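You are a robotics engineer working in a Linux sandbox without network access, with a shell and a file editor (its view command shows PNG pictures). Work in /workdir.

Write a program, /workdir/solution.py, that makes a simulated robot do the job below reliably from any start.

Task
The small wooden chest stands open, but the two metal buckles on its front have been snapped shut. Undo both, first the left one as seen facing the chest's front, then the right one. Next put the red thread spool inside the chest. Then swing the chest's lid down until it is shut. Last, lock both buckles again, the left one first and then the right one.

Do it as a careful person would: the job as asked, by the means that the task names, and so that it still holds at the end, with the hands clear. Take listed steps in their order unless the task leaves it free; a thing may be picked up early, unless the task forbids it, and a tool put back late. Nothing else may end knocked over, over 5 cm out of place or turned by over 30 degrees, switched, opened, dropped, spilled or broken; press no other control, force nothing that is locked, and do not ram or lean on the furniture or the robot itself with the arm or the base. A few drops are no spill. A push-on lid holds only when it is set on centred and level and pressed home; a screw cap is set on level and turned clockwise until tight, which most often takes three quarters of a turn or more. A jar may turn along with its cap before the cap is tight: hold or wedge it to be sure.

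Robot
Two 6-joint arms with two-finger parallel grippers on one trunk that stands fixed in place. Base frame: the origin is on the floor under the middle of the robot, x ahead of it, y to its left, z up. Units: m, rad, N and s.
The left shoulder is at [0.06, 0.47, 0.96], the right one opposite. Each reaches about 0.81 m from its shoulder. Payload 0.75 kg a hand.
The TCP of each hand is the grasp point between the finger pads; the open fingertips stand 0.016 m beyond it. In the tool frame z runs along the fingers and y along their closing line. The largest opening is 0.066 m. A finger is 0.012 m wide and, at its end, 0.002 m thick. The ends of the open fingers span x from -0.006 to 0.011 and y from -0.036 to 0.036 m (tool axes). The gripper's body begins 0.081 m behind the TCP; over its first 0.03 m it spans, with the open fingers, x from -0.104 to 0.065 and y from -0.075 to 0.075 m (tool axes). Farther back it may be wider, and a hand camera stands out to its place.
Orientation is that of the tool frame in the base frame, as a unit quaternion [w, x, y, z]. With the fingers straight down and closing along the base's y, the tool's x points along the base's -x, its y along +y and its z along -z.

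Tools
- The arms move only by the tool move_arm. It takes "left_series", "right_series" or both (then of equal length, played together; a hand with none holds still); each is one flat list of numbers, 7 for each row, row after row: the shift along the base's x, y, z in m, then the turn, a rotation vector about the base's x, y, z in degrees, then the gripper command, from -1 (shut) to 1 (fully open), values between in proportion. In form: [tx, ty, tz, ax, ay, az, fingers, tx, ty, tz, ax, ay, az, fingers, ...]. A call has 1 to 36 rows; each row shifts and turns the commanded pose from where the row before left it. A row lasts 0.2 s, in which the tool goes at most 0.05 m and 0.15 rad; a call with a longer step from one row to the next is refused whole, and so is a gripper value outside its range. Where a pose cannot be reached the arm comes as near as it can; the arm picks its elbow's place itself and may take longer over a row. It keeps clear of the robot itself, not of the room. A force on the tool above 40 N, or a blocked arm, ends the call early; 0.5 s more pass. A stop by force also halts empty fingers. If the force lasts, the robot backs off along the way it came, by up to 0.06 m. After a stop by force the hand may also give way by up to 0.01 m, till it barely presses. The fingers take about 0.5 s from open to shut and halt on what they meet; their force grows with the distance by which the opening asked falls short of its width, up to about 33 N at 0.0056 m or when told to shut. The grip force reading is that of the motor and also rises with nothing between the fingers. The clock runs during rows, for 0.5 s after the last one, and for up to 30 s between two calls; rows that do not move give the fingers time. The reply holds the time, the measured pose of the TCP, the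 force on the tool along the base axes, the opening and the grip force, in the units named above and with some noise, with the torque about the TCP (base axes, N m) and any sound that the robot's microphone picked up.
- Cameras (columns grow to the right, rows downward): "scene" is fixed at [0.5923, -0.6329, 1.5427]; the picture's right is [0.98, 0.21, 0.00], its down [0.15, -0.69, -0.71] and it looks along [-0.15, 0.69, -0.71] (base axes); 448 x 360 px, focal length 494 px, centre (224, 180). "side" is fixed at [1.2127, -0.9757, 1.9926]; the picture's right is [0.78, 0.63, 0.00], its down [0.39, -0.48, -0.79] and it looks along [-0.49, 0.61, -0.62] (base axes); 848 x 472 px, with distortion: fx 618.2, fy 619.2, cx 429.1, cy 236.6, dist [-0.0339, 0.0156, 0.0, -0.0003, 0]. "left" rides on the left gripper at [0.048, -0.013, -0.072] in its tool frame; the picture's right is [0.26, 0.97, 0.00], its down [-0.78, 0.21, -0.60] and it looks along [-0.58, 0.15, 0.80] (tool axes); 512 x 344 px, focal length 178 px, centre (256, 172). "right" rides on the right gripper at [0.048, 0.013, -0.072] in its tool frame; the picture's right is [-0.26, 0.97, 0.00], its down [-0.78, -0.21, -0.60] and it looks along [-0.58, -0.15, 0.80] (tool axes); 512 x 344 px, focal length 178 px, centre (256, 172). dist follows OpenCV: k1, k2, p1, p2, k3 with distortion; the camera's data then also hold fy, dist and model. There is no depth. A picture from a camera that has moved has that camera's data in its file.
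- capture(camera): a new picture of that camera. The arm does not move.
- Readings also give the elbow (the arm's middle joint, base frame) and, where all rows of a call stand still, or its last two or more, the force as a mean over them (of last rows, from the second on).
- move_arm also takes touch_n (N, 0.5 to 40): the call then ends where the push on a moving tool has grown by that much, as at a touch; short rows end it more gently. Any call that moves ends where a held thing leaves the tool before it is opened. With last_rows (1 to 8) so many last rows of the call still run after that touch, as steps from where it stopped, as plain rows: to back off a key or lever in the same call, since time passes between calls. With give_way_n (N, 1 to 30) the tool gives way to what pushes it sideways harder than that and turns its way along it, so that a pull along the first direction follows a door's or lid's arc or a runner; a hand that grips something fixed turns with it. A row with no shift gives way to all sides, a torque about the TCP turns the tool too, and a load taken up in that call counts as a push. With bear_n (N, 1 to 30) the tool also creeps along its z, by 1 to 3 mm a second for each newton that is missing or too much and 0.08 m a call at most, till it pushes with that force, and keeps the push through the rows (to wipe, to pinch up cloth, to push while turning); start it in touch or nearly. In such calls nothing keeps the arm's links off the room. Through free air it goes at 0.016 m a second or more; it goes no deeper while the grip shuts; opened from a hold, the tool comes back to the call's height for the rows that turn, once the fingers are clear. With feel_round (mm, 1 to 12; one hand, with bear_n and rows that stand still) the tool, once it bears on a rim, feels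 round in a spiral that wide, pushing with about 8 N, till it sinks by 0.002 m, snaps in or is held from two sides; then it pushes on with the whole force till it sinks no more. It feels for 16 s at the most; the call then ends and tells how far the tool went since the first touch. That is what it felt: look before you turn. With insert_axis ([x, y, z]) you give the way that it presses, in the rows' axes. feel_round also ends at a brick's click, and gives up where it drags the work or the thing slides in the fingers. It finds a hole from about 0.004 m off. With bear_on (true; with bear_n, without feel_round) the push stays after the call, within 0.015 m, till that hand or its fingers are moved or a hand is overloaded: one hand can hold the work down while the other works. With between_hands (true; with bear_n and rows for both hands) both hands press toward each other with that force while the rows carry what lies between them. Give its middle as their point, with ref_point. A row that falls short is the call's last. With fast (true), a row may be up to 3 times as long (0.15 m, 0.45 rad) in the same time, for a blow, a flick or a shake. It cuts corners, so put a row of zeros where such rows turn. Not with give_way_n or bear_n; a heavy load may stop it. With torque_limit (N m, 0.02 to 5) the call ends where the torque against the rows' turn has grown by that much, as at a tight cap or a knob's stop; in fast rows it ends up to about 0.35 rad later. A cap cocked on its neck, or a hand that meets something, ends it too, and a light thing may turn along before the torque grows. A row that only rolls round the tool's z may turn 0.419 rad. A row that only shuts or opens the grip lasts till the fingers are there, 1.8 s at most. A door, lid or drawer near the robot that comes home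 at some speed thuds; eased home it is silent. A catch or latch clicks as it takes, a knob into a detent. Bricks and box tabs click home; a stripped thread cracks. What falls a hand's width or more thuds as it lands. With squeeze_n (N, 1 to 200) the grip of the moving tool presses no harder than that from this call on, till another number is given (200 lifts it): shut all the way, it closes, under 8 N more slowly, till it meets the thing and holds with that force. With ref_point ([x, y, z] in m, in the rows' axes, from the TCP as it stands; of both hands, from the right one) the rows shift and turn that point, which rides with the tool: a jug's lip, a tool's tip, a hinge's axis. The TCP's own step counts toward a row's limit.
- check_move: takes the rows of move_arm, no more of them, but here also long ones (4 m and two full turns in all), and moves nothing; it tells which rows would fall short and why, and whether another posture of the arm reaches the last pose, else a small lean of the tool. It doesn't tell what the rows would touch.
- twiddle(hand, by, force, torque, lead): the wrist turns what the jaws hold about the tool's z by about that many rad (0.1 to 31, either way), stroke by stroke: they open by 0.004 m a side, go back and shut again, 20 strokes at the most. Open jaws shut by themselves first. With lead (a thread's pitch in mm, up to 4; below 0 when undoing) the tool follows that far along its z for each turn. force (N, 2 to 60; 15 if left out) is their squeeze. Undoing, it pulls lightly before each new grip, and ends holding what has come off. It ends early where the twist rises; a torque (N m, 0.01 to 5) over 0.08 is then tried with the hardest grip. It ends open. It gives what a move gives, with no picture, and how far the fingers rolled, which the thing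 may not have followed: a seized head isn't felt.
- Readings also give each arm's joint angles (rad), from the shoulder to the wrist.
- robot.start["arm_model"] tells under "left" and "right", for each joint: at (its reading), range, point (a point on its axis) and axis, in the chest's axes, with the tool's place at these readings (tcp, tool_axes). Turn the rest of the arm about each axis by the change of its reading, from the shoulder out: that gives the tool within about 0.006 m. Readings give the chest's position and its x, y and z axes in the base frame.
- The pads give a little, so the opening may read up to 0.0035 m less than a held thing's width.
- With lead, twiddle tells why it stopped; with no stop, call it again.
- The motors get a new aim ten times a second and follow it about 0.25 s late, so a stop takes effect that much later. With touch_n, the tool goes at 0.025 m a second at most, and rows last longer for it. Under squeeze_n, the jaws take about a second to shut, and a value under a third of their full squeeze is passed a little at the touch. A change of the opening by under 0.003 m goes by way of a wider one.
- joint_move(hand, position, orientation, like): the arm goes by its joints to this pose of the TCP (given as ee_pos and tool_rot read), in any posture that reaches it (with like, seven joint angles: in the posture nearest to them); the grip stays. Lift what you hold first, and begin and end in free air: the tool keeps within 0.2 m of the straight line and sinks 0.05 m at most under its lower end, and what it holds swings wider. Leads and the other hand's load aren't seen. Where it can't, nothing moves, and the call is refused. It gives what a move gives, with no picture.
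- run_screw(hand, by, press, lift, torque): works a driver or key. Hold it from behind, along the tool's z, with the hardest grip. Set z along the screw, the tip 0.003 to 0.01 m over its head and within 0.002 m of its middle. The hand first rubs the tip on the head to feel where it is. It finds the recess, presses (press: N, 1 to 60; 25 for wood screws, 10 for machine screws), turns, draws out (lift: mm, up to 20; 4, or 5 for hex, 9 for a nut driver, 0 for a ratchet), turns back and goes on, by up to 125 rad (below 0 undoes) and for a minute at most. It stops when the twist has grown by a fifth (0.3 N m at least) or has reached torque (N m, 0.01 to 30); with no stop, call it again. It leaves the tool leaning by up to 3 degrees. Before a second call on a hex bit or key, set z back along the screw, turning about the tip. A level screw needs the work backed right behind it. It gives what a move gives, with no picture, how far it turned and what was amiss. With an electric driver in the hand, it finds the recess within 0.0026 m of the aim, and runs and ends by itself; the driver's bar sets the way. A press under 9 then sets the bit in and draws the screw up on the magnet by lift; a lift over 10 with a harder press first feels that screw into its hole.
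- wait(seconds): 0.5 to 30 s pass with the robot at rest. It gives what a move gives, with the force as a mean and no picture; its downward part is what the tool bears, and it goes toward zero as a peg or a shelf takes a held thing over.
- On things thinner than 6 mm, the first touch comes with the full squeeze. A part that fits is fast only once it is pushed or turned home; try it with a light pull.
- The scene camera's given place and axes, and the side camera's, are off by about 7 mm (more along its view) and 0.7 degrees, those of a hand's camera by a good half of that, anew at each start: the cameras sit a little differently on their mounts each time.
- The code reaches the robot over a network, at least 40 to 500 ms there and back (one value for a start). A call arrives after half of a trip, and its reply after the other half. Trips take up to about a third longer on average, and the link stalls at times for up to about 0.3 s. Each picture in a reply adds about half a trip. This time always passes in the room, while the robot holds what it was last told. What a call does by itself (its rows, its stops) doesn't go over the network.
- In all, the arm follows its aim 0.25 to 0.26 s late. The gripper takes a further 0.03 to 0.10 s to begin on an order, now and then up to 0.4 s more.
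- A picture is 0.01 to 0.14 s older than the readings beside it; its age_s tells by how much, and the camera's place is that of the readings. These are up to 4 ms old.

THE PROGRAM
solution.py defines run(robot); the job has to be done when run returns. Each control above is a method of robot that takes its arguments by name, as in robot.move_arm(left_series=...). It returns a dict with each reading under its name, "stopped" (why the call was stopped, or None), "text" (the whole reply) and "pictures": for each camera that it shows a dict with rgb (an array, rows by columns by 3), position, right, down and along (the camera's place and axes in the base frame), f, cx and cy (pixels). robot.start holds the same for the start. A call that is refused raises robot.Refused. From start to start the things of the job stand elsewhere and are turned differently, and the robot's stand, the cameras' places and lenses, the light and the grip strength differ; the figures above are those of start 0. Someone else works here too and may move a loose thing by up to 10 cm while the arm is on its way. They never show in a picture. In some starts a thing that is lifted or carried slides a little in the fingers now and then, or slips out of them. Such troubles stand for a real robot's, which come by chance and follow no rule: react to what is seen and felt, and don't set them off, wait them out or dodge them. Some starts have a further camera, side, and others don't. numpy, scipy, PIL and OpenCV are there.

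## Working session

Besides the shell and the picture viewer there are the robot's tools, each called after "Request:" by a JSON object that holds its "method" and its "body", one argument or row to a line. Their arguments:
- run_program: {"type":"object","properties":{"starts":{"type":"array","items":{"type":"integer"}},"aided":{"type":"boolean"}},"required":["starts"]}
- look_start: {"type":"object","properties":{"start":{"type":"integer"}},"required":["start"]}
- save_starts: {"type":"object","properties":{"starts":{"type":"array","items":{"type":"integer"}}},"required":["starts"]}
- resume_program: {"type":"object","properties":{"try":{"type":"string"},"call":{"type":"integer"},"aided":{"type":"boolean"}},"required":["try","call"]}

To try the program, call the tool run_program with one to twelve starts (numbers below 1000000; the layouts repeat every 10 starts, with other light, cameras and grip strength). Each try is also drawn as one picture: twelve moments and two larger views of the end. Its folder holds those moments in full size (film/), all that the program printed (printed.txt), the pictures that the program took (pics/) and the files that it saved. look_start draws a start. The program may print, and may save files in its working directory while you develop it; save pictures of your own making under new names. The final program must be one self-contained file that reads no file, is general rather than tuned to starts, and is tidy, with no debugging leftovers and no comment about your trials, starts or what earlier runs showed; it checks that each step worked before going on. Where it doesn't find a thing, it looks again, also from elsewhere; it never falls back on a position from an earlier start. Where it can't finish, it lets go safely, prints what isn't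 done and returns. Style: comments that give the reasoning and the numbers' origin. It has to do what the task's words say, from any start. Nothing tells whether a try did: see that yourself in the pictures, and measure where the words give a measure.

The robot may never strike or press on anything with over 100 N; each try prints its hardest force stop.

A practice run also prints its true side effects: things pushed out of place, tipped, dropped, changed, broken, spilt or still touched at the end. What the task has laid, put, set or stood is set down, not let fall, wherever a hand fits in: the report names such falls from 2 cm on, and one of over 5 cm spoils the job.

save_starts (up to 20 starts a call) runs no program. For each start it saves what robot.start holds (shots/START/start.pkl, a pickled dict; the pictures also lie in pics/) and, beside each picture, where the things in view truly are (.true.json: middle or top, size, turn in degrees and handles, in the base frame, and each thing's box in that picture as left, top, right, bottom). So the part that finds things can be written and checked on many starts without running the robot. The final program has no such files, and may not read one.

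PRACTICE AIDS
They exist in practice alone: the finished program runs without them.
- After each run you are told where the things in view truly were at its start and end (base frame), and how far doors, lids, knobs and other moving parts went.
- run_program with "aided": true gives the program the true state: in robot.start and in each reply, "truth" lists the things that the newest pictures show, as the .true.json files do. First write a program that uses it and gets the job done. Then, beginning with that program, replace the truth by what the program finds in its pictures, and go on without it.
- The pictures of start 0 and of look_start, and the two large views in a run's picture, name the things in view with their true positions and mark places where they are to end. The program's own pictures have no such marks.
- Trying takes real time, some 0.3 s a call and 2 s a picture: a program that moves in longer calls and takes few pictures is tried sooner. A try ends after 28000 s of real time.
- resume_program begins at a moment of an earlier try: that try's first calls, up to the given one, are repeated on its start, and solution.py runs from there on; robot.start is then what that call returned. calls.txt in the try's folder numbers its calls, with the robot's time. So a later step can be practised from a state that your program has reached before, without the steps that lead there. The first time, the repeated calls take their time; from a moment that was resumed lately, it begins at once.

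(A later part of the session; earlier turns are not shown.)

```bash
cd /workdir && cat src/50_buckles.py src/60_spool.py src/80_job.py
```

```text
# ---------------------------------------------------------------- the buckles

# The camera hangs under the fingers and the housing stands over them. Dipped by 48
# degrees, the one clears the spool and the other the rim. With the lid shut the
# spool is gone, and at 37 degrees the housing keeps clear of the lid.
BUCKLE_PITCH = {UNDONE: 48, LOCKED: 37}
MOST_STROKES = 8        # two will do unless the wires slip


def buckle_angle(world, side):
    """A buckle's angle, from two heights: from one, two angles can look alike."""
    axes = tool_axes(48)        # steep enough to have the chest's lower edge in view
    angles, scores = np.arange(-2.0, 175), 0
    world.aim_fingers("right", MAX_GAP)
    for height in (0.13, 0.075):
        world.move("right", ((BUCKLE_U[side], -0.138, height), axes), squeeze_n=FULL_SQUEEZE)
        world.settle("right")
        scores = scores + bar_scores(world.locate("right"), side, angles)
    if scores.max() > 0.3:      # in both pictures together the bar scores 1, leather under 0.2
        return angles[scores.argmax()]
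    if world.lid == 0:          # only a hanging loop can hide behind the strap's tip
        return UNDONE
    raise Failed(f"the {side} buckle can't be made out")


def arc(side, start, end, offset, axes):
    """Poses that keep this offset from a loop's bar, every 12 degrees (4 mm) of its way."""
    angles = np.linspace(start, end, int(abs(end - start) / 12) + 2)
    return [(on_buckle(side, angle) + offset, axes) for angle in angles]


def line_up(world, pose, gap):
    """Stop 15 mm in front of a pose for a last look, then close in; True if that was near enough."""
    world.aim_fingers("right", 0.05)
    world.move("right", (pose[0] + [0, -0.015, 0.005], pose[1]))
    world.locate("right")
    if gap < 0.05:
        world.grip("right", gap)
    return world.reach("right", pose, step=0.004) < 0.005       # half a fingertip's width


def pull_loop(world, side, start, end, axes, deeper):
    """Pinch a loop that lies flat by its two side wires, and swing it.

    Returns True where the fingers fell short: they shut in front of the wires.
    """
    if start < end:     # hanging: the fingertips reach 4.5 mm past its bar
        offset = axes @ [0.001, 0, 0.0045]
    else:               # upright: their upper corners take the wires, 4 mm below the bar
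        offset = axes @ [0.0015, 0, 0.003] + [0, 0.0015, -0.004]
    first, *rest = arc(side, start, end, offset + [0, deeper, 0], axes)
    if not line_up(world, first, 0.05):
        return False
    # A harder grip doesn't let the wires turn in the pads, and shoves the light chest.
    gap = world.grip("right", 0, squeeze_n=4)
    if abs(gap - LOOP_WIDTH) < 0.005:
        world.sweep("right", *rest)
    world.grip("right", 0.05)
    return gap < LOOP_WIDTH - 0.005


def push_loop(world, side, start, end, axes, deeper):
    """Push a loop that stands out by its bar, with the fingertips 13 mm apart."""
    # Down it goes under the fingers' ends; up on their upper edges, 5 mm from the ends.
    offset = axes @ ([0, 0, -0.002] if end < start else [0.0084, 0, 0.005]) + [0, deeper, 0]
    # The stroke begins 20 degrees (7 mm) short of the bar.
    first, *rest = arc(side, start + 20 * np.sign(start - end), end, offset, axes)
    if line_up(world, first, 0.013):
        world.sweep("right", *rest)


def swing_buckle(world, side, goal):
    """Bring a buckle to LOCKED or UNDONE, looking at it before and after each stroke."""
    axes = tool_axes(BUCKLE_PITCH[goal])
    world.move("right", overview(BUCKLE_U[side]))
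    world.locate("right")
    clicks, pushes, deeper = world.clicks, 0, 0.0
    for stroke in itertools.count():
        angle = buckle_angle(world, side)
        # The angle is seen only to within 12 degrees, so the catch's click has to confirm
        # a lock. Where that goes unheard, a second push home does.
        if abs(angle - goal) <= 12 and (goal == UNDONE or world.clicks > clicks or pushes > 1):
            world.move("right", overview(BUCKLE_U[side]))
            return
        if stroke == MOST_STROKES:
            raise Failed(f"the {side} buckle doesn't go all the way")
        # A pull takes the loop out to where the fingers can get behind its bar and push.
        if angle > 135 if goal == UNDONE else angle < 95:
            if pull_loop(world, side, angle, 100 if goal == UNDONE else 118, axes, deeper):
                deeper = min(deeper + 0.0015, 0.006)    # in steps of half a wire
        else:
            push_loop(world, side, angle, 6 if goal == UNDONE else 172, axes, deeper)
            pushes += 1
        world.spread = world.doubt(0.001)
        world.sweep("right", (world.tip("right")[0] + [0, -0.02, 0.005], axes))


# ---------------------------------------------------------------- the spool

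# The spool stays upright if the hand keeps its dip. At 37 degrees the arm reaches the
# box without being stretched, and the front rim fits in behind the fingers by 10 mm.
SPOOL_PITCH = 37
SPOOL_PLACE = np.array([0.085, -0.029, BOX_TOP])
CARRY_HEIGHT = RIM + 0.02       # of the spool's foot
# The open hand's outermost points, in tool axes from the fingertips: tips, rail, housing.
HAND_OUTLINE = np.array([(x, side * y, z) for side in (-1, 1) for x, y, z in
                         ((-0.005, 0.037, 0.001), (0, 0.075, -0.097), (-0.07, 0.02, -0.097),
                          (-0.09, 0.02, -0.097), (-0.107, 0.02, -0.097))])


def spool_views(world):
    """Pictures that may show the spool: along the table first, then down into the chest."""
    for place in ((0,), (-0.13,), (0.13,), (-0.08, -0.11, 0.25)):
        world.move("right", overview(*place))
        world.settle("right")
        for name in ["right"] + world.fixed_cameras:
            yield world.look(name)
    world.move("right", overview(0))
    world.jump("left", world.posture("left", *left_overview(-0.2)))
    picture = world.look("left")
    park(world, "left")
    yield picture


def find_spool(world):
    """Centre and axis of the spool, or None."""
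    sightings = []
    for seen in filter(None, map(spot_spool, spool_views(world))):
        sightings.append(seen)
        if seen[0] > 0.75:      # a spool in full view matches by 0.8 or more
            break
    return max(sightings, key=lambda seen: seen[0])[1:] if sightings else None


def spool_grip(world, centre, axis):
    """The hand's pose for the spool: its upper part, 8 mm in from the fingers' ends."""
    if axis[2]:
        pitch, above, square, swings = SPOOL_PITCH, 0.012, 0, range(10, 61, 10)
    else:
        # Lying, it is taken across or end to end, and more steeply to keep off the table.
        pitch, above, swings = 52, 0.005, (10, 20)
        square = (np.degrees(np.arctan2(axis[1], axis[0])) + 45) % 90 - 45
    best, best_merit = None, 0.0
    for yaw in [square] + [square + side * swing for swing in swings for side in (-1, 1)]:
        axes = tool_axes(pitch, yaw)
        tip = centre + above * UP + 0.008 * axes[:, 2]
        try:
            lift = world.postures("right", [(tip + h * UP, axes)
                                            for h in np.linspace(0.18, 0, 7)])
        except OutOfReach:
            continue
        # With its wrist straight the arm can't follow a line, so a bend of 0.25 rad is
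        # sought, and 6 mm between the hand and the chest with the handles on its ends.
        room = (np.abs(tip + HAND_OUTLINE @ axes.T) - [HALF_U + 0.015, HALF_V, RIM]).max(1).min()
        merit = min(1.0, np.abs(lift)[:, 4].min() / 0.25, (room + 0.004) / 0.01)
        if merit > best_merit:
            best, best_merit = (tip, axes), merit
    if best is None:
        raise OutOfReach("the right hand can't get at the spool")
    return best


def approach_spool(world, centre, axis):
    """Get the open fingers around the spool, wherever it has gone; returns its centre and axis."""
    world.aim_fingers("right", MAX_GAP)
    for _ in range(4):
        world.move("right", overview(0), squeeze_n=FULL_SQUEEZE)
        tip, axes = spool_grip(world, centre, axis)
        before = tip - 0.055 * axes[:, 2]
        # From above, so that the hand passes over the chest's corners and the spool itself.
        above = np.r_[before[:2], RIM + 0.025]
        world.move("right", (above, axes), (before, axes))
        seen = spot_spool(world.look("right"))
        if not seen:
            world.move("right", (above, axes), overview(0))
            raise Failed("the spool isn't where it was seen")
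        shift, alike = seen[1] - centre, abs(seen[2] @ axis)
        centre, axis = seen[1:]
        # Within 12 mm and 20 degrees, the same grip still fits between the open fingers.
        if np.linalg.norm(shift) < 0.012 and alike > np.cos(np.radians(20)):
            world.reach("right", (tip + shift, axes))
            return centre, axis
        world.move("right", (above, axes))      # back the same way, so that the wrist unwinds
    raise Failed("the spool doesn't stand still")


def pick_spool(world, centre, axis):
    """Grip the spool, and note how it sits in the fingers."""
    centre, axis = approach_spool(world, centre, axis)
    # Across, the spool is 25 mm wide; end to end, 43.
    if not 0.018 < world.grip("right", 0) < 0.048:
        raise Failed("the fingers missed the spool")
    tip, axes = world.tip("right")
    centre_held, axis_held = np.array([centre - tip, axis]) @ axes
    # The fingers centre the spool between them, and square it to their pads.
    axis_held = [0, 1, 0] if world.arms["right"].gap > 0.036 else unit(axis_held * [1, 0, 1])
    world.held = np.array([centre_held * [1, 0, 1], axis_held])
    world.spool_from = centre * [1, 1, 0]


def spool_in_hand(world):
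    """See how far the spool has slid down between the pads."""
    picture = world.look("right")
    tip, axes = world.tip("right")
    centre, axis = world.held @ axes.T
    red = np.any([np.zeros_like(picture.covered), *red_blobs(picture)], axis=0)
    match, slide = max((overlap(thread_mask(picture, tip + centre - slide * UP, axis), red), slide)
                       for slide in np.arange(0, 0.02, 0.001))
    if match > 0.5:
        world.held[0] -= slide * UP @ axes


def holding_over(world, foot, axes):
    """The hand's pose that has the lowest point of the held spool at foot."""
    centre, axis = world.held @ axes.T
    height = SPOOL_HALF * abs(axis[2]) + SPOOL_RADIUS * np.hypot(*axis[:2])
    return foot + height * UP - centre, axes


def set_spool_down(world, foot):
    """Carry the spool over the rim to where its foot is to stand, and let go there."""
    tip, picked = world.tip("right")
    axes = tool_axes(SPOOL_PITCH)
    high = holding_over(world, np.r_[foot[:2], CARRY_HEIGHT], axes)
    world.move("right", (np.r_[tip[:2], high[0][2]], picked))
    world.settle("right")
    world.move("right", high)
    spool_in_hand(world)
    # Lower than 24 mm over the box, the fingers' roots would come down on the rim.
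    place = np.maximum(holding_over(world, foot, axes)[0], [-1, -1, foot[2] + 0.024])
    world.move("right", (place + 0.012 * UP, axes), step=0.01)
    if not world.holds_spool():
        raise Failed("the spool doesn't stay in the fingers")
    world.sweep("right", (place - 0.001 * UP, axes), step=0.004)
    world.grip("right", 0.06)
    world.part_with_spool()
    world.move("right", (place - 0.03 * axes[:, 2] + 0.03 * UP, axes), step=0.012)


def stow_spool(world):
    """Stand the spool on the box inside the chest, and see that it is there."""
    for _ in range(3):
        if world.holds_spool():
            set_spool_down(world, SPOOL_PLACE)
        seen = find_spool(world)
        if seen is None and world.spool_over_chest:
            print("The spool left the fingers over the chest, whose walls hide it now.")
            return
        if seen is None:
            raise Failed("the spool isn't to be seen")
        if over_chest(seen[0]):
            return
        pick_spool(world, *seen)
    raise Failed("the spool doesn't stay in the chest")


# ---------------------------------------------------------------- the job

ATTEMPTS = 5
# High in front of the trunk: each hand by its shoulder, or where it has the table in view.
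HOME = {"left": (0.28, 0.45, 1.17), "right": (0.28, -0.45, 1.17)}
LOOKOUT = (0.26, -0.13, 1.18)


def park(world, hand, position=None):
    """Take a hand to a place in the base frame, fingers down."""
    pose = np.array(position or HOME[hand]), np.diag([-1.0, 1, -1])
    world.jump(hand, world.arms[hand].inverse(pose, HOME_POSTURE))


def withdraw(world, hand):
    """Draw a hand back along its fingers and up over the rim. Only the spool stays held."""
    arm = world.arms[hand]
    keeps_grip = hand == "right" and world.holds_spool()
    if arm.grip == -1 and arm.gap > 0.01 and not keeps_grip:
        world.grip(hand, 0.05)
    tip, axes = world.tip(hand)
    back = tip - 0.04 * axes[:, 2]
    world.sweep(hand, (back, axes))
    if not keeps_grip:
        world.aim_fingers(hand, MAX_GAP)
    world.sweep(hand, (np.r_[back[:2], max(back[2], 0.22)], axes), squeeze_n=FULL_SQUEEZE)


def clear_hands(world):
    for hand in ("right", "left"):
        if world.tip(hand)[0][2] < 0.3:     # higher up, it is in free air already
            withdraw(world, hand)
    park(world, "left")


def check_chest(world):
    """Look from close by, in the arm's plain posture; True if the chest is where it should be."""
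    world.jump("right", world.posture("right", *overview(-0.05), near=HOME_POSTURE))
    return world.look("right").fits


def find_chest(world):
    """Search each camera's picture for the chest, and check a find from close by."""
    for name in (world.fixed_cameras + ["right"]) * 2:
        if name == "right":
            park(world, "right", LOOKOUT)
        if world.search(name) and check_chest(world):
            return
        park(world, "right")        # it may have been in the way
    raise Failed("the chest isn't to be seen")


def persist(world, step, *arguments):
    """Run a step. Where it fails, clear the hands, make sure of the chest and begin it anew."""
    for attempt in range(1, ATTEMPTS + 1):
        try:
            if attempt > 1:
                clear_hands(world)
                world.spread = world.doubt(0.003)
                if not check_chest(world):
                    find_chest(world)
            return step(world, *arguments)
        except Failed:
            if attempt == ATTEMPTS:
                raise


STEPS = {"undo the left buckle": (swing_buckle, "left", UNDONE),
         "undo the right buckle": (swing_buckle, "right", UNDONE),
         "put the spool in the chest": (stow_spool,),
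         "shut the lid": (shut_lid,),
         "lock the left buckle": (swing_buckle, "left", LOCKED),
         "lock the right buckle": (swing_buckle, "right", LOCKED)}


def run(robot):
    world, to_do = World(robot), list(STEPS)
    try:
        park(world, "left")
        find_chest(world)
        while to_do:
            persist(world, *STEPS[to_do[0]])
            to_do.pop(0)
    except Failed as failure:
        print(f"Stopped: {failure}.")
    try:
        if world.holds_spool():
            set_spool_down(world, world.spool_from)
        clear_hands(world)
    except Failed as failure:
        to_do.append(f"take the hands away ({failure})")
    print("Not done: " + ", ".join(to_do) + "." if to_do else "The job is done.")
```

```bash
cd /workdir && cat src/30_vision.py src/32_search.py; cat dev/dbg.py; cat dev/ed.py; cat dev/sm.sh
```

```text
# ---------------------------------------------------------------- fitting edges

def softness(rgb):
    """How many times wider a picture's edges are than a sharp camera's (1 to about 1.5).

    Smoothing by 2 pixels leaves a sharp edge 0.39 of its slope, and a soft one more.
    """
    grey = rgb.astype(np.float32).mean(2)
    fine, coarse = (np.hypot(*np.gradient(cv2.GaussianBlur(grey, (0, 0), s))) for s in (0.6, 2))
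    crests = (coarse > np.percentile(coarse, 97)) & (fine > 0.85 * cv2.dilate(fine, None))
    return max(1.0, np.median(coarse[crests] / fine[crests]) / 0.39)


class Picture:
    """A camera's picture. Poses given to it are (place, axes) of the camera."""

    def __init__(self, data):
        self.rgb = data["rgb"]
        self.smooth = cv2.GaussianBlur(self.rgb.astype(np.float32), (0, 0), 0.6)
        self.softness = softness(self.rgb)
        self.focal = np.array([data["f"], data.get("fy", data["f"])])
        self.centre = np.array([data["cx"], data["cy"]]) - 0.5
        self.dist = np.array(data["dist"]) if data.get("dist") is not None else np.zeros(5)
        axes = np.c_[data["right"], data["down"], data["along"]]
        self.given = np.array(data["position"]), Rotation.from_matrix(axes).as_matrix()
        self.covered = np.zeros(self.rgb.shape[:2], np.uint8)

    def project(self, pose, points):
        """Pixels of points; those behind the camera land far outside the picture."""
        local = (np.asarray(points, float) - pose[0]) @ pose[1]
        plane = local[..., :2] / np.maximum(local[..., 2:], 0.004)
        if self.dist.any():
            r2 = np.minimum((plane ** 2).sum(-1, keepdims=True), 1.5)
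            plane = plane * (1 + self.dist[0] * r2 + self.dist[1] * r2 ** 2)
        return plane * self.focal + self.centre + 1e4 * (local[..., 2:] < 0.004)

    def ray(self, pose, pixel):
        plane = (np.asarray(pixel, float) - self.centre) / self.focal
        r2 = plane @ plane
        return pose[1] @ unit([*plane / (1 + self.dist[0] * r2 + self.dist[1] * r2 ** 2), 1])

    def shows(self, pixels):
        """Which pixels are in the picture and not covered."""
        size = np.array(self.covered.shape[::-1])
        x, y = np.moveaxis(np.clip(np.round(pixels), 0, size - 1).astype(int), -1, 0)
        return ((pixels > 2) & (pixels < size - 3)).all(-1) & (self.covered[y, x] == 0)

    def cover(self, pose, points, margin=3):
        """Leave out the part of the picture in which a convex body is seen."""
        hull = cv2.convexHull(self.project(pose, points).astype(np.int32))
        cv2.fillConvexPoly(self.covered, hull, 1)
        cv2.polylines(self.covered, [hull], True, 1, 2 * margin)


ANY_SIDE = (0, 0, 0)


class Shape:
    """Straight edges (start, end, way to the brighter side), and blocks that hide them."""

    def __init__(self, edges, blocks=()):
        self.edges = np.array(edges, float)
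        self.blocks = blocks        # (lowest corner, highest corner, lid angle)

    def hidden(self, eye, points):
        hidden = np.zeros(points.shape[:-1], bool)
        for low, high, angle in self.blocks:
            start = on_lid(eye, -angle)
            way = on_lid(points, -angle) - start + 1e-9
            # Blocks are taken 0.8 mm smaller, so that they don't hide their own edges.
            a, b = (np.add(low, 8e-4) - start) / way, (np.add(high, -8e-4) - start) / way
            enter, leave = np.minimum(a, b).max(-1), np.maximum(a, b).min(-1)
            hidden |= (enter < leave) & (enter < 1) & (leave > 0)
        return hidden

    def pieces(self, picture, pose, length):
        """The edges' visible parts, cut into pieces about length pixels long."""
        along = np.linspace(0, 1, 150)[:, None]
        points = self.edges[:, None, 0] * (1 - along) + self.edges[:, None, 1] * along
        pixels = picture.project(pose, points)
        visible = picture.shows(pixels) & ~self.hidden(pose[0], points)
        pieces = []
        for edge, pts, pix, seen in zip(self.edges, points, pixels, visible):
            bounds = np.flatnonzero(np.diff(np.r_[0, seen, 0])).reshape(-1, 2)
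            for first, last in bounds:
                run = np.linalg.norm(pix[first:last] - pix[first], axis=1)
                count = int(run[-1] / length + 0.55)
                cuts = first + np.searchsorted(run, np.linspace(0, run[-1] - 1e-6, count + 1))
                pieces += [(pts[a], pts[b], edge[2]) for a, b in zip(cuts, cuts[1:]) if b > a]
        return np.array(pieces).reshape(-1, 3, 3)


def chest_shape(lid):
    """The chest with its lid at this angle; None leaves the lid out."""
    a, b, band = HALF_U, HALF_V, HALF_V + BAND_THICK
    edges = [((-0.15, -b, 0), (0.15, -b, 0), (0, -1, -1))]
    for s in (-1, 1):
        edges += [((s * 0.156, -band, 0), (s * 0.177, -band, 0), (0, -1, -1)),
                  ((s * a, -band + 7e-4, 0), (s * a, -band + 7e-4, 0.06), ANY_SIDE),
                  ((s * BAND_U, -band, 0.002), (s * BAND_U, -band, 0.06), ANY_SIDE),
                  ((s * a, -b, 0.102), (s * a, -b, RIM), ANY_SIDE),
                  ((s * a, -b, 0), (s * a, b, 0), (s, 0, -1)),
                  ((s * a, b, 0), (s * a, b, RIM), ANY_SIDE),
                  ((s * a, -b, RIM), (s * a, b, RIM), ANY_SIDE)]
    edges.append(((-0.15, -b, RIM), (0.15, -b, RIM), ANY_SIDE))
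    i, j = a - WALL, b - WALL
    blocks = [((-a, -b, 0), (a, -j, RIM), 0), ((-a, j, 0), (a, b, RIM), 0),
              ((-a, -b, 0), (-i, b, RIM), 0), ((i, -b, 0), (a, b, RIM), 0),
              ((-a, -b, 0), (a, b, 0.02), 0)]
    # The rim's top catches more light than the walls inside.
    edges += [((-i, -j, RIM), (i, -j, RIM), (0, -1, 0)), ((-i, j, RIM), (i, j, RIM), (0, 1, 1))]
    edges += [((s * i, -j, RIM), (s * i, j, RIM), (s, 0, 0)) for s in (-1, 1)]
    if lid is not None:
        top = RIM + LID_HEIGHT
        own = [((-0.15, -b, top), (0.15, -b, top), ANY_SIDE),
               ((-0.15, b, top), (0.15, b, top), ANY_SIDE)]
        for s in (-1, 1):
            own += [((s * a, -b, top), (s * a, b, top), ANY_SIDE),
                    ((s * a, -b, RIM), (s * a, -b, top), ANY_SIDE)]
        if lid > 5:
            # The hanging straps hide the front half of the lid's side walls.
            own += [((-0.15, -b, RIM), (0.15, -b, RIM), ANY_SIDE),
                    ((-0.15, -j, RIM), (0.15, -j, RIM), (0, -1, 0))]
            for s in (-1, 1):
                own += [((s * a, 0.01, RIM), (s * a, b, RIM), ANY_SIDE),
                        ((s * i, 0.01, RIM), (s * i, j, RIM), (s, 0, 0))]
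        edges += [(*on_lid([p, q], lid), about_u(-lid) @ side) for p, q, side in own]
        blocks += [((-a, -b, RIM), (a, -j, top), lid), ((-a, j, RIM), (a, b, top), lid),
                   ((-a, -b, RIM), (-i, b, top), lid), ((i, -b, RIM), (a, b, top), lid),
                   ((-a, -b, top - WALL), (a, b, top), lid)]
    return Shape(edges, blocks)


def on_finger(points, side, gap):
    """Tool-frame places of points given in mm on one finger (y outwards from its pad)."""
    return (np.array(points) / 1000 + [0, gap / 2, 0]) * [1, side, 1]


def finger_shape(gap):
    """The fingers' edges that a hand camera sees, triangulated over several openings."""
    outline = [((7.0, 0, 16.2), (-2.0, 0, 16.8), ANY_SIDE),        # the tip's end
               ((-2.4, 0, 17.0), (-23.0, 5.8, -40), ANY_SIDE),     # far edge
               ((7.2, 4.0, 16.0), (14.4, 20.0, -20), ANY_SIDE),    # near, outer edge
               ((1.3, 1.8, -0.5), (-17.7, 7.1, -53), (-1, 0, 0)),  # rim of the window
               ((1.3, 1.8, -0.5), (3.2, 3.9, -14), (1, 0, 0))]
    return Shape([(*on_finger([p, q], side, gap), bright)
                  for side in (-1, 1) for p, q, bright in outline])


def cover_fingers(picture, mount, gap):
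    blade = [(7.6, 0, 16.5), (-2.4, 0, 17), (7.4, 4, 16.5), (19, 28, -42), (17, 4, -38),
             (-33, 7, -62), (0, 7, -62)]
    root = [(x, y, z) for y in (5, 34)
            for x, z in ((17, -38), (25, -45), (26, -54), (16, -70), (-30, -70), (-26, -50))]
    for side in (-1, 1):
        for part in (blade, root):
            picture.cover(mount, on_finger(part, side, gap))


class Profiles:
    """Contrast across each piece of edge, out to reach pixels on both sides."""

    def __init__(self, picture, pose, pieces, reach):
        self.picture, self.pose, self.ends = picture, pose, pieces[:, :2]
        a, b = picture.project(pose, self.ends).transpose(1, 0, 2)
        self.middle = (a + b) / 2
        self.normal = (b - a)[:, ::-1] * [-1, 1] / np.linalg.norm(b - a, axis=1)[:, None]
        steps = np.arange(-reach - 1, reach + 1.01, 0.5)
        line = a[:, None] + np.linspace(0, 1, 12)[:, None] * (b - a)[:, None]
        grid = line[:, :, None] + steps[:, None] * self.normal[:, None, None]
        grid = grid.reshape(-1, len(steps), 2).astype(np.float32)
        colour = cv2.remap(picture.smooth, grid, None, cv2.INTER_LINEAR,
                           borderMode=cv2.BORDER_REPLICATE)
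        colour = colour.reshape(len(a), 12, len(steps), 3).mean(1)
        change = colour[:, 2:] - colour[:, :-2]
        centre = self.ends.mean(1)
        bright = picture.project(pose, centre + pieces[:, 2] * 1e-3) - picture.project(pose, centre)
        wrong_way = change.mean(2) * (bright * self.normal).sum(1)[:, None] < 0
        self.offsets = steps[1:-1]
        self.slope = np.where(wrong_way, 0, np.sqrt((change ** 2).mean(2)))
        # Relative to the brightness around, so that light and shade don't matter.
        around = cv2.blur(colour.mean(2), (9, 1))[:, 1:-1] + 15
        self.contrast = picture.softness * self.slope / around

    def expected(self, pose):
        """How far each piece would lie along its normal with the camera at pose."""
        return ((self.picture.project(pose, self.ends).mean(1) - self.middle) * self.normal).sum(1)

    def jacobian(self):
        return np.array([self.expected(shifted(self.pose, d)) / 1e-5 for d in np.eye(6) * 1e-5]).T

    def peaks(self):
        """Offset and weight (0 to 1) of each piece's four clearest edges."""
        s = self.slope
        height = np.where((s[:, 1:-1] > s[:, :-2]) & (s[:, 1:-1] >= s[:, 2:]),
                          self.contrast[:, 1:-1], 0)
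        best, row = np.argsort(-height, axis=1)[:, :4], np.arange(len(s))[:, None]
        a, b, c = s[row, best], s[row, best + 1], s[row, best + 2]
        offset = self.offsets[best + 1] + 0.25 * (a - c) / np.minimum(a - 2 * b + c, -1e-6)
        return np.where(height[row, best] > 0, offset, 0), edge_weight(height[row, best])


def edge_weight(contrast):
    """Wood grain stays under a contrast of about 0.06; true edges are above it."""
    return contrast ** 2 / (contrast ** 2 + 0.06 ** 2)


def rough_pose(picture, shape, pose, spread):
    """The most promising change of pose, by a random search within the spread."""
    pieces = shape.pieces(picture, pose, 18)
    if len(pieces) < 8:
        return np.zeros(6)
    profiles = Profiles(picture, pose, pieces, 45)
    worth = cv2.GaussianBlur(edge_weight(0.75 * profiles.contrast), (25, 1), 3.5)
    scale, random = np.linalg.cholesky(spread), np.random.default_rng(0)
    effect = profiles.jacobian() @ scale
    tries = np.r_[np.zeros((1, 6)), random.normal(size=(6000, 6))]
    for shrink in 0.35 * 0.7 ** np.arange(6):
        place = np.round((tries @ effect.T - profiles.offsets[0]) * 2).astype(int)
        value = worth[np.arange(len(pieces)), np.clip(place, 0, worth.shape[1] - 1)].mean(1)
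        best = tries[np.argsort(0.002 * (tries ** 2).sum(1) - value)[:100]]
        tries = np.r_[best, np.repeat(best, 30, 0) + random.normal(size=(3000, 6)) * shrink]
    return scale @ best[0]


def refine_pose(picture, shape, pose, spread, delta):
    """Robust fit of the edges, from pose changed by delta and with spread as its prior.

    Returns the change, its covariance, and the share of the edges that was found.
    """
    prior = np.linalg.inv(spread)
    for reach, sigma in ((7, 3.0), (4, 1.5), (3, 0.8)):
        now = shifted(pose, delta)
        pieces = shape.pieces(picture, now, 12)
        if len(pieces) < 12:
            return np.zeros(6), spread, 0.0
        profiles = Profiles(picture, now, pieces, reach)
        (offsets, weights), jac = profiles.peaks(), profiles.jacobian()
        for _ in range(8):
            misses = offsets - profiles.expected(shifted(pose, delta))[:, None]
            fits = weights * np.exp(-0.5 * (misses / sigma) ** 2)
            pick = np.arange(len(fits)), fits.argmax(1)
            weighted = jac.T * fits[pick] / sigma ** 2
            information = weighted @ jac + prior
            delta = delta + np.linalg.solve(information, weighted @ misses[pick] - prior @ delta)
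    return delta, np.linalg.inv(information), fits[pick].mean()


def fit_pose(picture, shape, pose, spread):
    """The better of the fits from the expected pose and from a search around it."""
    prior = np.linalg.inv(spread)
    fits = [refine_pose(picture, shape, pose, spread, start)
            for start in (np.zeros(6), rough_pose(picture, shape, pose, spread))]
    return max(fits, key=lambda fit: fit[2] - 0.002 * fit[0] @ prior @ fit[0])


# ---------------------------------------------------------------- finding things

def in_frame(pose, frame):
    """A base-frame pose as seen from a chest that stands at (x, y, z, yaw)."""
    axes = turn([0, 0, frame[3]])
    return (pose[0] - frame[:3]) @ axes, axes.T @ pose[1]


def edge_maps(picture):
    """How much each pixel's surroundings look like an edge, for 8 ways of its normal."""
    dx, dy = (cv2.blur(cv2.Sobel(picture.smooth, -1, *order, scale=1 / 8), (3, 3))
              for order in ((1, 0), (0, 1)))
    brightness = cv2.blur(picture.smooth.mean(2), (5, 5)) + 15
    across = [np.sqrt(((dx * np.cos(a) + dy * np.sin(a)) ** 2).mean(2)) / brightness
              for a in np.arange(8) * np.pi / 8]
    # Clutter has contrast in all directions, an edge in only one.
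    return np.array([cv2.GaussianBlur(edge_weight(np.maximum(a - 1.5 * across[i - 4], 0)), (0, 0), 2)
                     for i, a in enumerate(across)])


def chest_candidates(picture, lid, count=6):
    """The likeliest places (x, y, z, yaw) of the chest anywhere in the arms' reach."""
    maps, shape = edge_maps(picture), chest_shape(lid)
    size = np.array(maps.shape[:0:-1])
    grid = np.mgrid[0.3:0.8:0.014, -0.45:0.45:0.014, TABLE_Z:TABLE_Z + 1].reshape(3, -1).T
    eye, axes = picture.given
    middle = eye + axes[:, 2] * (TABLE_Z + RIM - eye[2]) / axes[2, 2]
    scored = []
    for yaw in np.radians(np.arange(-180, 1, 4)):     # all ways in which its front faces the robot
        # Which edges show, and which way they run, hardly depends on the place.
        view = in_frame(picture.given, np.array([*middle[:2], TABLE_Z, yaw]))
        ends = shape.pieces(picture, view, 14)[:, :2]
        run = np.diff(picture.project(view, ends), axis=1)[:, 0]
        way = np.round(np.arctan2(-run[:, 0], run[:, 1]) * 8 / np.pi).astype(int) % 8
        pixels = picture.project(picture.given, grid[:, None] + ends.mean(1) @ turn([0, 0, yaw]).T)
        x, y = np.moveaxis(np.clip(np.round(pixels), 0, size - 1).astype(int), -1, 0)
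        score = (maps[way, y, x] * picture.shows(pixels)).mean(1)
        scored += [(score[i], np.r_[grid[i], yaw]) for i in np.argsort(-score)[:30]]
    best = []
    for _, frame in sorted(scored, key=lambda entry: -entry[0]):
        if all(np.linalg.norm((frame - other) * [1, 1, 1, 0.2]) > 0.03 for other in best):
            best.append(frame)
    return best[:count]


def on_buckle(side, angle, radius=BUCKLE_LENGTH):
    """A point on the middle line of a buckle's loop that stands at this angle."""
    angle = np.radians(angle)
    return np.array([BUCKLE_U[side], BUCKLE_V - radius * np.sin(angle),
                     BUCKLE_W - radius * np.cos(angle)])


def bar_scores(picture, side, angles):
    """How much each angle's place of the buckle's shiny outer bar looks like it.

    The bar is brighter than what lies 3.5 mm to both sides. Its middle is left out,
    as the tip of the lid's strap can hang over that.
    """
    along = np.r_[np.linspace(-0.012, -0.004, 7), np.linspace(0.004, 0.012, 7)]
    scores = []
    for angle in angles:
        middle = on_buckle(side, angle) + 0.0012 * UP      # it shines on its upper side
        across = unit(np.cross([1, 0, 0], middle - picture.pose[0]))
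        points = (middle + along[:, None] * [1, 0, 0]
                  + np.array([-0.0035, 0, 0.0035])[:, None, None] * across)
        pixels = picture.project(picture.pose, points)
        above, on, below = cv2.remap(picture.smooth, pixels.astype(np.float32), None,
                                     cv2.INTER_LINEAR).mean(2)
        ridge = (on - np.maximum(above, below)) / (on + 20)
        scores.append(np.mean(np.where(picture.shows(pixels).all(0), ridge, 0)))
    return np.array(scores)


def lid_scores(picture, angles):
    """For each angle of the lid: the edges that show as they should, less those that don't."""
    scores = []
    for angle in angles:
        pieces = chest_shape(angle).pieces(picture, picture.pose, 14)
        weights = edge_weight(Profiles(picture, picture.pose, pieces, 1).contrast.max(1))
        scores.append(np.sum(weights - 0.45))
    return np.array(scores)


def red_blobs(picture):
    """Masks of the picture's pure red patches; reddish wood has more green than blue."""
    r, g, b = np.moveaxis(picture.smooth, 2, 0)
    red = (np.maximum(g, b) < 0.68 * r) & (np.abs(g - b) < 0.14 * r) & (r > 45)
    _, labels, stats, _ = cv2.connectedComponentsWithStats(
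        (red & (picture.covered == 0)).astype(np.uint8))
    largest = 1 + np.argsort(-stats[1:, cv2.CC_STAT_AREA])[:12]
    # Blur fades a patch's outermost pixels, so they are added again.
    return [binary_dilation(labels == i) & (picture.covered == 0)
            for i in largest if stats[i, cv2.CC_STAT_AREA] >= 12]


def thread_mask(picture, centre, axis):
    """Where the spool's thread would show, with the spool at centre and along axis."""
    side = unit(np.cross(axis, [0.3, 0.5, 0.8]))
    angles = np.linspace(0, 2 * np.pi, 20, endpoint=False)[:, None]
    ring = np.cos(angles) * side + np.sin(angles) * np.cross(axis, side)
    mask = np.zeros_like(picture.covered)

    def draw(radius, ends, value):
        points = np.concatenate([centre + radius * ring + end * axis for end in ends])
        pixels = np.round(picture.project(picture.pose, points) * 8).astype(np.int32)
        cv2.fillConvexPoly(mask, cv2.convexHull(pixels), value, cv2.LINE_8, 3)

    draw(THREAD_RADIUS, (-THREAD_HALF, THREAD_HALF), 1)
    facing = (picture.pose[0] - centre) @ axis
    if abs(facing) > THREAD_HALF:       # the nearer flange hides some of the thread
        draw(SPOOL_RADIUS, np.sign(facing) * np.array([THREAD_HALF, SPOOL_HALF]), 0)
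    return (mask > 0) & (picture.covered == 0)


def overlap(a, b):
    return np.count_nonzero(a & b) / max(np.count_nonzero(a | b), 1)


def spool_on(picture, blob, floor, axis):
    """Centre of a spool that rests on this level and shows as the blob, and how well it does."""
    height = floor + (SPOOL_HALF if axis[2] else SPOOL_RADIUS)

    def beneath(mask):
        moments = cv2.moments(mask.astype(np.uint8))
        ray = picture.ray(picture.pose, np.array([moments["m10"], moments["m01"]]) / moments["m00"])
        return picture.pose[0] + ray * (height - picture.pose[0][2]) / ray[2]

    centre = aim = beneath(blob)
    for _ in range(4):
        mask = thread_mask(picture, centre, axis)
        if not mask.any():
            return centre, 0.0
        centre = centre + aim - beneath(mask)
    return centre, overlap(mask, blob)


def spot_spool(picture):
    """(match, centre, axis) of the best spool in a picture, standing or lying, or None."""
    axes = [UP] + [about_w(a) @ [1, 0, 0] for a in range(0, 180, 15)]
    found = []
    for blob in red_blobs(picture):
        for floor, in_chest in ((0, False), (0.04, True), (BOX_TOP, True)):
            for axis in axes:
                centre, match = spool_on(picture, blob, floor, axis)
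                if over_chest(centre) == in_chest and centre[1] < HALF_V and np.linalg.norm(centre) < 0.45:
                    # Where both fit about as well, standing is the likelier.
                    found.append((match + 0.05 * axis[2], centre, axis))
    best = max(found, key=lambda entry: entry[0], default=None)
    return best if best and best[0] > 0.55 else None





# ---- development aids
import pickle, sys, traceback, time, builtins
np.set_printoptions(precision=1,suppress=True,linewidth=200)
LOG=[];_F=open('dbg.txt','w')
def dprint(*a): builtins.print(*a,file=_F);_F.flush()
def print(*a): builtins.print(*a);dprint('PRINT',*a)
def _truth(rep):
    t=rep.get('truth') or []
    if isinstance(t,dict): t=t['things']
    return {x['name']:x for x in t}
_SKIP=('look','locate','capture','accept','call','play','follow','sweep','move','reach','g','<genexpr>','<listcomp>','grip','jump','<lambda>','settle')
def _where():
    f=sys._getframe(2)
    while f:
        if f.f_code.co_name not in _SKIP: return f.f_code.co_name
        f=f.f_back
_call=Body.call
def call(self,control,**a):
    try: r=_call(self,control,**a)
    except Failed as e:
        dprint('   !!',control,e); raise
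    self.last=r; self.ncall=getattr(self,'ncall',0)+1; self.t=r.get('time_s',getattr(self,'t',0))
    odd=[l for l in r.get('text','').split('\n') if l.strip() and not any(l.startswith(p) for p in ('time_s','left_','right_','chest ','truth','right joints allow','left joints allow'))]
    if control!='capture' and (r['stopped'] or odd): dprint('   !',self.ncall,control,_where(),'t',r['time_s'],str(odd)[:300])
    return r
Body.call=call
_follow=Body.follow
def follow(self,postures,**o):
    q0={h:self.arms[h].q for h in postures};n=getattr(self,'ncall',0)
    r=_follow(self,postures,**o)
    for h,ps in postures.items():
        a=self.arms[h];q=a.q;a.q=ps[-1];want=self.tip(h)[0];a.q=q;tip=self.tip(h)[0]
        dprint('   > c%d %s %s to %s miss %s | dq %s err %s lag %s F %s gap %.1f'%(self.ncall,_where(),h[0],want*1000,(tip-want)*1000,np.round((ps[-1]-q0[h])*1000).astype(int),np.round((q-ps[-1])*1000).astype(int),np.round(a.lag*1000).astype(int),np.round(self.last[h+'_wrist_force']).astype(int),a.gap*1000))
    return r
Body.follow=follow
_capture=World.capture
def capture(self,name):
    p=_capture(self,name);T=_truth(self.last)
    ang=' '.join(''.join(w[0] for w in k.replace('chest ','').split()).upper()+'=%.0f'%v['now'] for k,v in sorted(T.items()) if 'buckle' in k or k=='chest lid' or 'strap' in k)
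    d=dict(pictures=self.last['pictures'],truth=T,pose=p.pose,covered=p.covered,found=0,state=self.state.copy(),mounts=dict(self.mounts),q={h:a.q for h,a in self.arms.items()},gap={h:a.gap for h,a in self.arms.items()},lid=self.lid,tip={h:self.tip(h) for h in self.arms},where=_where())
    LOG.append((str(len(LOG)),d))
    s='%d c%d t%.0f %s %s'%(len(LOG)-1,self.ncall,self.t,d['where'],name)
    if name in self.arms: s+=' tip %s gap %.1f'%(self.tip(name)[0]*1000,self.arms[name].gap*1000)
    if 'wooden chest' in T:
        c=T['wooden chest'];s+=' | '+ang+' C(%.3f %.3f %.0f)'%(*c['centre'][:2],c['yaw'])
        if 'thread spool' in T: s+=' S%s tilt %s'%(in_frame((np.array(T['thread spool']['centre']),np.eye(3)),np.r_[c['centre'][:2],.76,np.radians(c['yaw'])])[0]*1000,T['thread spool'].get('tilt'))
    dprint(s);return p
World.capture=capture
_fit=World.fit
def fit(self,*a):
    r=_fit(self,*a);self.scores=getattr(self,'scores',[])+['%.2f'%r[0]];return r
World.fit=fit
_accept=World.accept
def accept(self,name,p,fit):
    before=self.tip(name)[0] if name in self.arms else p.pose[0]
    _accept(self,name,p,fit);d=LOG[-1][1];d.update(pose=p.pose,found=fit[0],state=self.state.copy(),tip={h:self.tip(h) for h in self.arms})
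    dprint('      fit %.2f'%fit[0],((self.tip(name)[0] if name in self.arms else p.pose[0])-before)*1000,*(self.scores if len(self.scores)==2 else []));self.scores=[];return p
World.accept=accept
def _trace(n):
    f=globals().get(n)
    def g(*a,**k):
        r=f(*a,**k);dprint('  =',n,[x if isinstance(x,str) else round(float(x),3) for x in a if isinstance(x,(str,float,int))],r if not isinstance(r,tuple) else [np.round(np.array(x)*1000) for x in r]);return r
    globals()[n]=g
for _n in ('buckle_angle','lid_angle','spot_spool','pull_loop','push_loop',): _trace(_n)
_sih=spool_in_hand
def spool_in_hand(world):
    h=world.held.copy();_sih(world);dprint('  = spool_in_hand slide %.0f'%(np.linalg.norm(world.held[0]-h[0])*1000))
_grip=Body.grip
def grip(self,hand,gap,**o):
    r=_grip(self,hand,gap,**o)
    if gap==0: dprint('      pinch at',self.tip(hand)[0]*1000,'gap %.1f'%(r*1000))
    return r
Body.grip=grip
_cal=World.calibrate
def calibrate(self,hand):
    _cal(self,hand);dprint('      mount',hand,len(self.finger_pictures[hand]),(self.mounts[hand][0]-self.given_mounts[hand][0])*1000,hand in self.calibrated)
World.calibrate=calibrate
_init=Failed.__init__
def _finit(self,*a):
    Exception.__init__(self,*a)
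    if 'spool_grip' not in [f.name for f in traceback.extract_stack()]: dprint('   FAILED',*a,[f.name for f in traceback.extract_stack()[-6:-1]])
Failed.__init__=_finit
_run=run
def run(robot):
    t=time.process_time()
    try: _run(robot)
    except Exception as e: traceback.print_exc(file=_F);print('EXC',repr(e))
    finally: pickle.dump(LOG,open('log.pkl','wb'));dprint('cpu %.0f'%(time.process_time()-t))
def sub(f,a,b,n=1):
    f='/workdir/'+f;s=open(f).read(); assert s.count(a)==n or (n==0 and a in s),(f,a,s.count(a)); open(f,'w').write(s.replace(a,b))
def between(f,a,b,new):
    f='/workdir/'+f;s=open(f).read();i=s.index(a);j=s.index(b,i) if b else len(s);open(f,'w').write(s[:i]+new+s[j:])
#!/bin/bash
cd /workdir; python3 dev/bk.py $1; python3 dev/sp.py $1 | sed 's/H_*hand right tip[^H]*Hide/slide/g'; grep -H -E 'FAILED|thud|!!|force|blocked' runs/$1_*/dbg.txt | sed 's/runs.//; s/.dbg.txt//' | cut -c1-170
grep -H -E '^ +fit .*\] [0-9.]+ [0-9.]+$' runs/$1_*/dbg.txt | awk '{a=$(NF-1);b=$NF; if (b>a+0.1 || (a<0.6&&b<0.6)) print}' | sed 's/runs.//; s/.dbg.txt//' | head -20
```

```bash
cd /workdir && grep -n -E 'lid|strap|FAILED' runs/021_start44/dbg.txt | cut -c1-220 | head -90
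```

```text
103:  = spool_in_hand slide 1
111:   > c77 lid_angle r to [ 100. -220.  220.] miss [-0.  -1.3  4.7] | dq [-292 -137  393  655 -474 -813] err [ -1 -10  -2 -13   9   7] lag [ 2 49 -4 -4  6  4] F [13  6  0] gap 60.6
112:24 c78 t123 lid_angle right tip [ 100.  -221.3  224.7] gap 60.6 | L=95 LB=0 LLS=90 RB=0 RLS=90 C(0.600 0.006 -45) S[ 85.6 -33.2 133. ] tilt 0
114:25 c79 t123 lid_angle scene | L=95 LB=0 LLS=90 RB=0 RLS=90 C(0.600 0.006 -45) S[ 85.6 -33.2 133. ] tilt 0
116:  = lid_angle [] 95.0
118:26 c81 t131 take_lid left tip [-302.     1.6  300.1] gap 66.2 | L=95 LB=0 LLS=90 RB=0 RLS=90 C(0.600 0.006 -45) S[ 85.6 -33.2 133. ] tilt 0
120:   > c83 take_lid l to [-208.   110.1  210.3] miss [ 0.6 -0.3  0.2] | dq [-126  266 -290 -134  -30   75] err [ 1  0 -2 -1  1  0] lag [ 2  1 16  4  6 -4] F [-10   0   6] gap 66.2
122:27 c84 t139 take_lid left tip [-207.4  109.8  210.5] gap 66.2 | L=95 LB=0 LLS=90 RB=0 C(0.600 0.006 -45) S[ 85.6 -33.2 133. ] tilt 0
124:   > c85 take_lid l to [-162.   110.1  210.3] miss [ 0.4  1.  -0.9] | dq [  63   77 -138   40   77    5] err [-1  6 -3  2 -6  2] lag [-2  1 16 -4 -3 -4] F [-11   5   5] gap 66.2
125:   > c87 swing_lid l to [-162.    60.9  208.3] miss [-0.9 -4.4 -5.9] | dq [ 127  -44   92  162   -6 -867] err [ 7  2  8 -3  8 -4] lag [-3  3 -4 -4  6  4] F [ 1 -2  4] gap 40.4
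126:   > c88 lid_angle r to [ 100. -220.  220.] miss [0.1 0.2 2.5] | dq [ -1  19  -8   5   9 -10] err [ -1  -4   0  11   0 -12] lag [ 2  5 16 -4 -3  4] F [-12  -4  -1] gap 60.6
127:28 c89 t148 lid_angle right tip [ 100.1 -219.8  222.5] gap 60.6 | L=33 LB=0 LLS=39 RB=0 RLS=41 C(0.600 0.006 -45) S[ 85.6 -33.2 133. ] tilt 0
129:29 c90 t148 lid_angle scene | L=33 LB=0 LLS=39 RB=0 RLS=41 C(0.600 0.006 -45) S[ 85.6 -33.2 133. ] tilt 0
131:  = lid_angle [] 34.0
132:   FAILED the lid hasn't followed the left hand ['run', 'run', 'persist', 'shut_lid', 'take_right_strap']
133:   > c91 swing_lid l to [-162.    45.1  198.5] miss [-1.4  7.2  3.5] | dq [  37   15   15   65  -33 -321] err [-9 -4  1 14 -5 -2] lag [-3  3 -4 -4  6  4] F [7 1 8] gap 40.2
140:   > c99 lid_angle r to [ 100. -220.  220.] miss [-1.2 -3.5  4.5] | dq [-415 -159  401  732 -480 -968] err [  0 -18  10 -11   3   1] lag [ 2 49 -4 -4  6  4] F [14  6 -2] gap 65.9
141:31 c100 t171 lid_angle right tip [  98.8 -223.5  224.5] gap 65.9 | L=33 LB=0 LLS=38 RB=0 RLS=41 C(0.600 0.007 -45) S[ 86.3 -33.9 133. ] tilt 0
143:32 c101 t171 lid_angle scene | L=33 LB=0 LLS=38 RB=0 RLS=41 C(0.600 0.007 -45) S[ 86.3 -33.9 133. ] tilt 0
145:  = lid_angle [] 34.0
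147:33 c103 t178 take_lid left tip [-301.5    1.6  300.1] gap 65.9 | L=33 LB=0 LLS=38 RB=0 RLS=41 C(0.600 0.007 -45) S[ 86.3 -33.9 133. ] tilt 0
149:   > c105 take_lid l to [-208.    43.3  197. ] miss [1.2 0.3 1.2] | dq [  50  248 -172   75  -66  -67] err [ 1 -3 -4  1  8 -1] lag [-3  3 15 -4  6  4] F [-8  4  7] gap 65.9
150:34 c106 t186 take_lid left tip [-206.8   43.7  198.2] gap 65.9 | L=33 LB=0 LLS=38 RB=0 RLS=41 C(0.600 0.007 -45) S[ 86.3 -33.9 133. ] tilt 0
152:   > c107 take_lid l to [-162.    43.3  197. ] miss [0.5 0.6 0.8] | dq [  43   85 -167   31   83   13] err [-1  1 -2 -1 -1 -3] lag [-3  3 15 -4 -3 -4] F [-10   7   4] gap 65.9
153:   > c109 swing_lid l to [-162.    60.9  208.3] miss [ 0.5 -6.7 -6.6] | dq [-45 -22 -15 -75  38 367] err [  8   9   2 -13   1  -2] lag [ 2 39 14  4 -3 -4] F [ -4  -2 -12] gap 40.6
154:   > c110 lid_angle r to [ 100. -220.  220.] miss [ 0.9 -1.8  2. ] | dq [ 11  33 -25 -12   4  13] err [-3 -8  6  4  0 -8] lag [-3  5 16  4 -3 -4] F [-11  -6  -1] gap 65.9
155:35 c111 t193 lid_angle right tip [ 100.9 -221.8  222. ] gap 65.9 | L=34 LB=0 LLS=38 RB=0 RLS=41 C(0.600 0.007 -45) S[ 85.6 -33.2 133. ] tilt 0
157:36 c112 t193 lid_angle scene | L=35 LB=0 LLS=38 RB=0 RLS=41 C(0.600 0.007 -45) S[ 85.6 -33.2 133. ] tilt 0
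159:  = lid_angle [] 35.0
160:   > c113 take_right_strap r to [173.8 -88.5 209. ] miss [ 0.   0.  -0.1] | dq [ -57  454 -532  360   -3 -326] err [-1  2 -4 -6  6  1] lag [ 2  5 16 -4 -3  4] F [-15  -4   1] gap 49.9
161:37 c114 t201 take_right_strap right tip [173.9 -88.4 208.8] gap 49.9 | L=37 LB=0 LLS=38 RB=0 RLS=41 C(0.600 0.007 -45) S[ 85.6 -33.2 133. ] tilt 0
163:   > c115 take_right_strap r to [173.8 -45.1 184. ] miss [ 0.3  0.1 -0.9] | dq [  36  170 -217 -111   -8  141] err [ 1  1  1 -1 -4 -5] lag [-3  5 16  4  6 -4] F [-17  -7   2] gap 49.9
165:   > c117 take_right_strap r to [166.5 -86.  192.9] miss [ 0.   0.5 -4.4] | dq [   0 -111   46 -396  184  374] err [-1 11 -8  0  8 -4] lag [-3 49 16  4 -3 -4] F [  1   0 -10] gap 28.0
166:   > c119 take_left_strap l to [-201.    61.4  208.1] miss [-0.3 -1.2 -1.6] | dq [-44 -75 148 -30 -76 -11] err [  4   1   4   6   0 -10] lag [ 2 39 -5  4  6  4] F [11 -6 -8] gap 49.9
167:   > c120 take_left_strap l to [-210.   -29.   178.7] miss [ 0.3 -0.   1.8] | dq [ 283 -172   45  258  510  574] err [  2  -2   1  12  -4 -13] lag [-3 39 14 -4 -3 -4] F [  1   1 -11] gap 0.2
168:   > c121 take_left_strap l to [-166.   -29.   178.7] miss [-0.2 -1.7  0.4] | dq [  11  107 -170   -8   69   20] err [ 2 -1  2 -3 -4  4] lag [-3  3 14  4 -3 -4] F [-8 10  2] gap 0.2
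169:   > c122 take_left_strap l to [-166.   -87.   203.7] miss [-0.5  2.6 -0.4] | dq [ 168  -61  -19  387   84 -294] err [-5 -1  3 -1 -2  6] lag [-3 39 14 -4 -3  4] F [-2  6 -9] gap 0.2
170:   > c123 lower_lid r to [165.3 -96.5 173.6] miss [ 1.5 -1.3 -3.9] | dq [ -3 -22 107  69 -72 -78] err [-4  5  1  6  3 -3] lag [ 2 49 -4 -4  6  4] F [20  7 -3] gap 27.4
171:   > c123 lower_lid l to [-166.   -98.3  185.1] miss [-1.4  1.5 -2.6] | dq [ 38  48   9  48 -61 -32] err [-2  1  5  5  2 -3] lag [-3  3 -5 -4  6  4] F [1 2 8] gap 0.2
172:   > c124 lower_lid r to [ 163.9 -105.5  129.1] miss [ 0.7 -2.7 -5.4] | dq [  -1   24  105  157 -106 -184] err [-3  3  9  4 -1  5] lag [ 2  6 -4 -4  6  4] F [2 0 5] gap 27.3
173:   > c124 lower_lid l to [-166.  -106.   144.3] miss [-1.3 -1.4 -2.1] | dq [  24  109   11  -13 -127   32] err [ -1   1   4 -15   3  12] lag [-3  3 -5  4  6 -4] F [ 2 -2  6] gap 0.2
174:   > c125 lower_lid r to [ 163.3 -106.1  106.1] miss [ 0.7 -2.3 -5.3] | dq [   4   31   13   85  -39 -103] err [-2  5  6  0 -2  8] lag [-3  6 -4 -4  6  4] F [ 3 -1  4] gap 27.4
175:   > c125 lower_lid l to [-166. -106.  125.] miss [-1.7 -0.5 -3.2] | dq [  1  54  -1  -3 -59  10] err [2 3 4 3 1 2] lag [-3  3 -5  4  6 -4] F [ 1 -2  6] gap 0.2
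176:   > c126 lower_lid l to [-215. -106.  125.] miss [ 0.2  1.5 -2.3] | dq [ 20 -94 185   4 -98  13] err [ -7   4  -1 -11   4   8] lag [-3 39 -5 -4  6 -4] F [  7 -10  -9] gap 0.2
177:   > c127 lower_lid r to [ 162.6 -103.9   82.9] miss [ 1.2  1.5 -2.2] | dq [   5   40   -7   85  -28 -100] err [ -2  10  -9  14   2 -17] lag [-3  6 16 -4  6  4] F [-8 -4  4] gap 27.4
183:   > c134 lid_angle r to [ 100. -220.  220.] miss [0.8 0.5 4. ] | dq [  58 -335  515  129 -171 -116] err [-2 -5 -3  5  1 -8] lag [-3 49 -4 -4  6  4] F [14  5  0] gap 65.9
184:38 c135 t245 lid_angle right tip [ 100.8 -219.5  224. ] gap 65.9 | L=-0 LB=0 LLS=-9 RB=0 RLS=-8 C(0.602 0.007 -45) S[ 85.6 -33.2 133. ] tilt 0
186:39 c136 t245 lid_angle scene | L=-0 LB=0 LLS=-9 RB=0 RLS=-8 C(0.602 0.007 -45) S[ 85.6 -33.2 133. ] tilt 0
188:  = lid_angle [] 0.0
```

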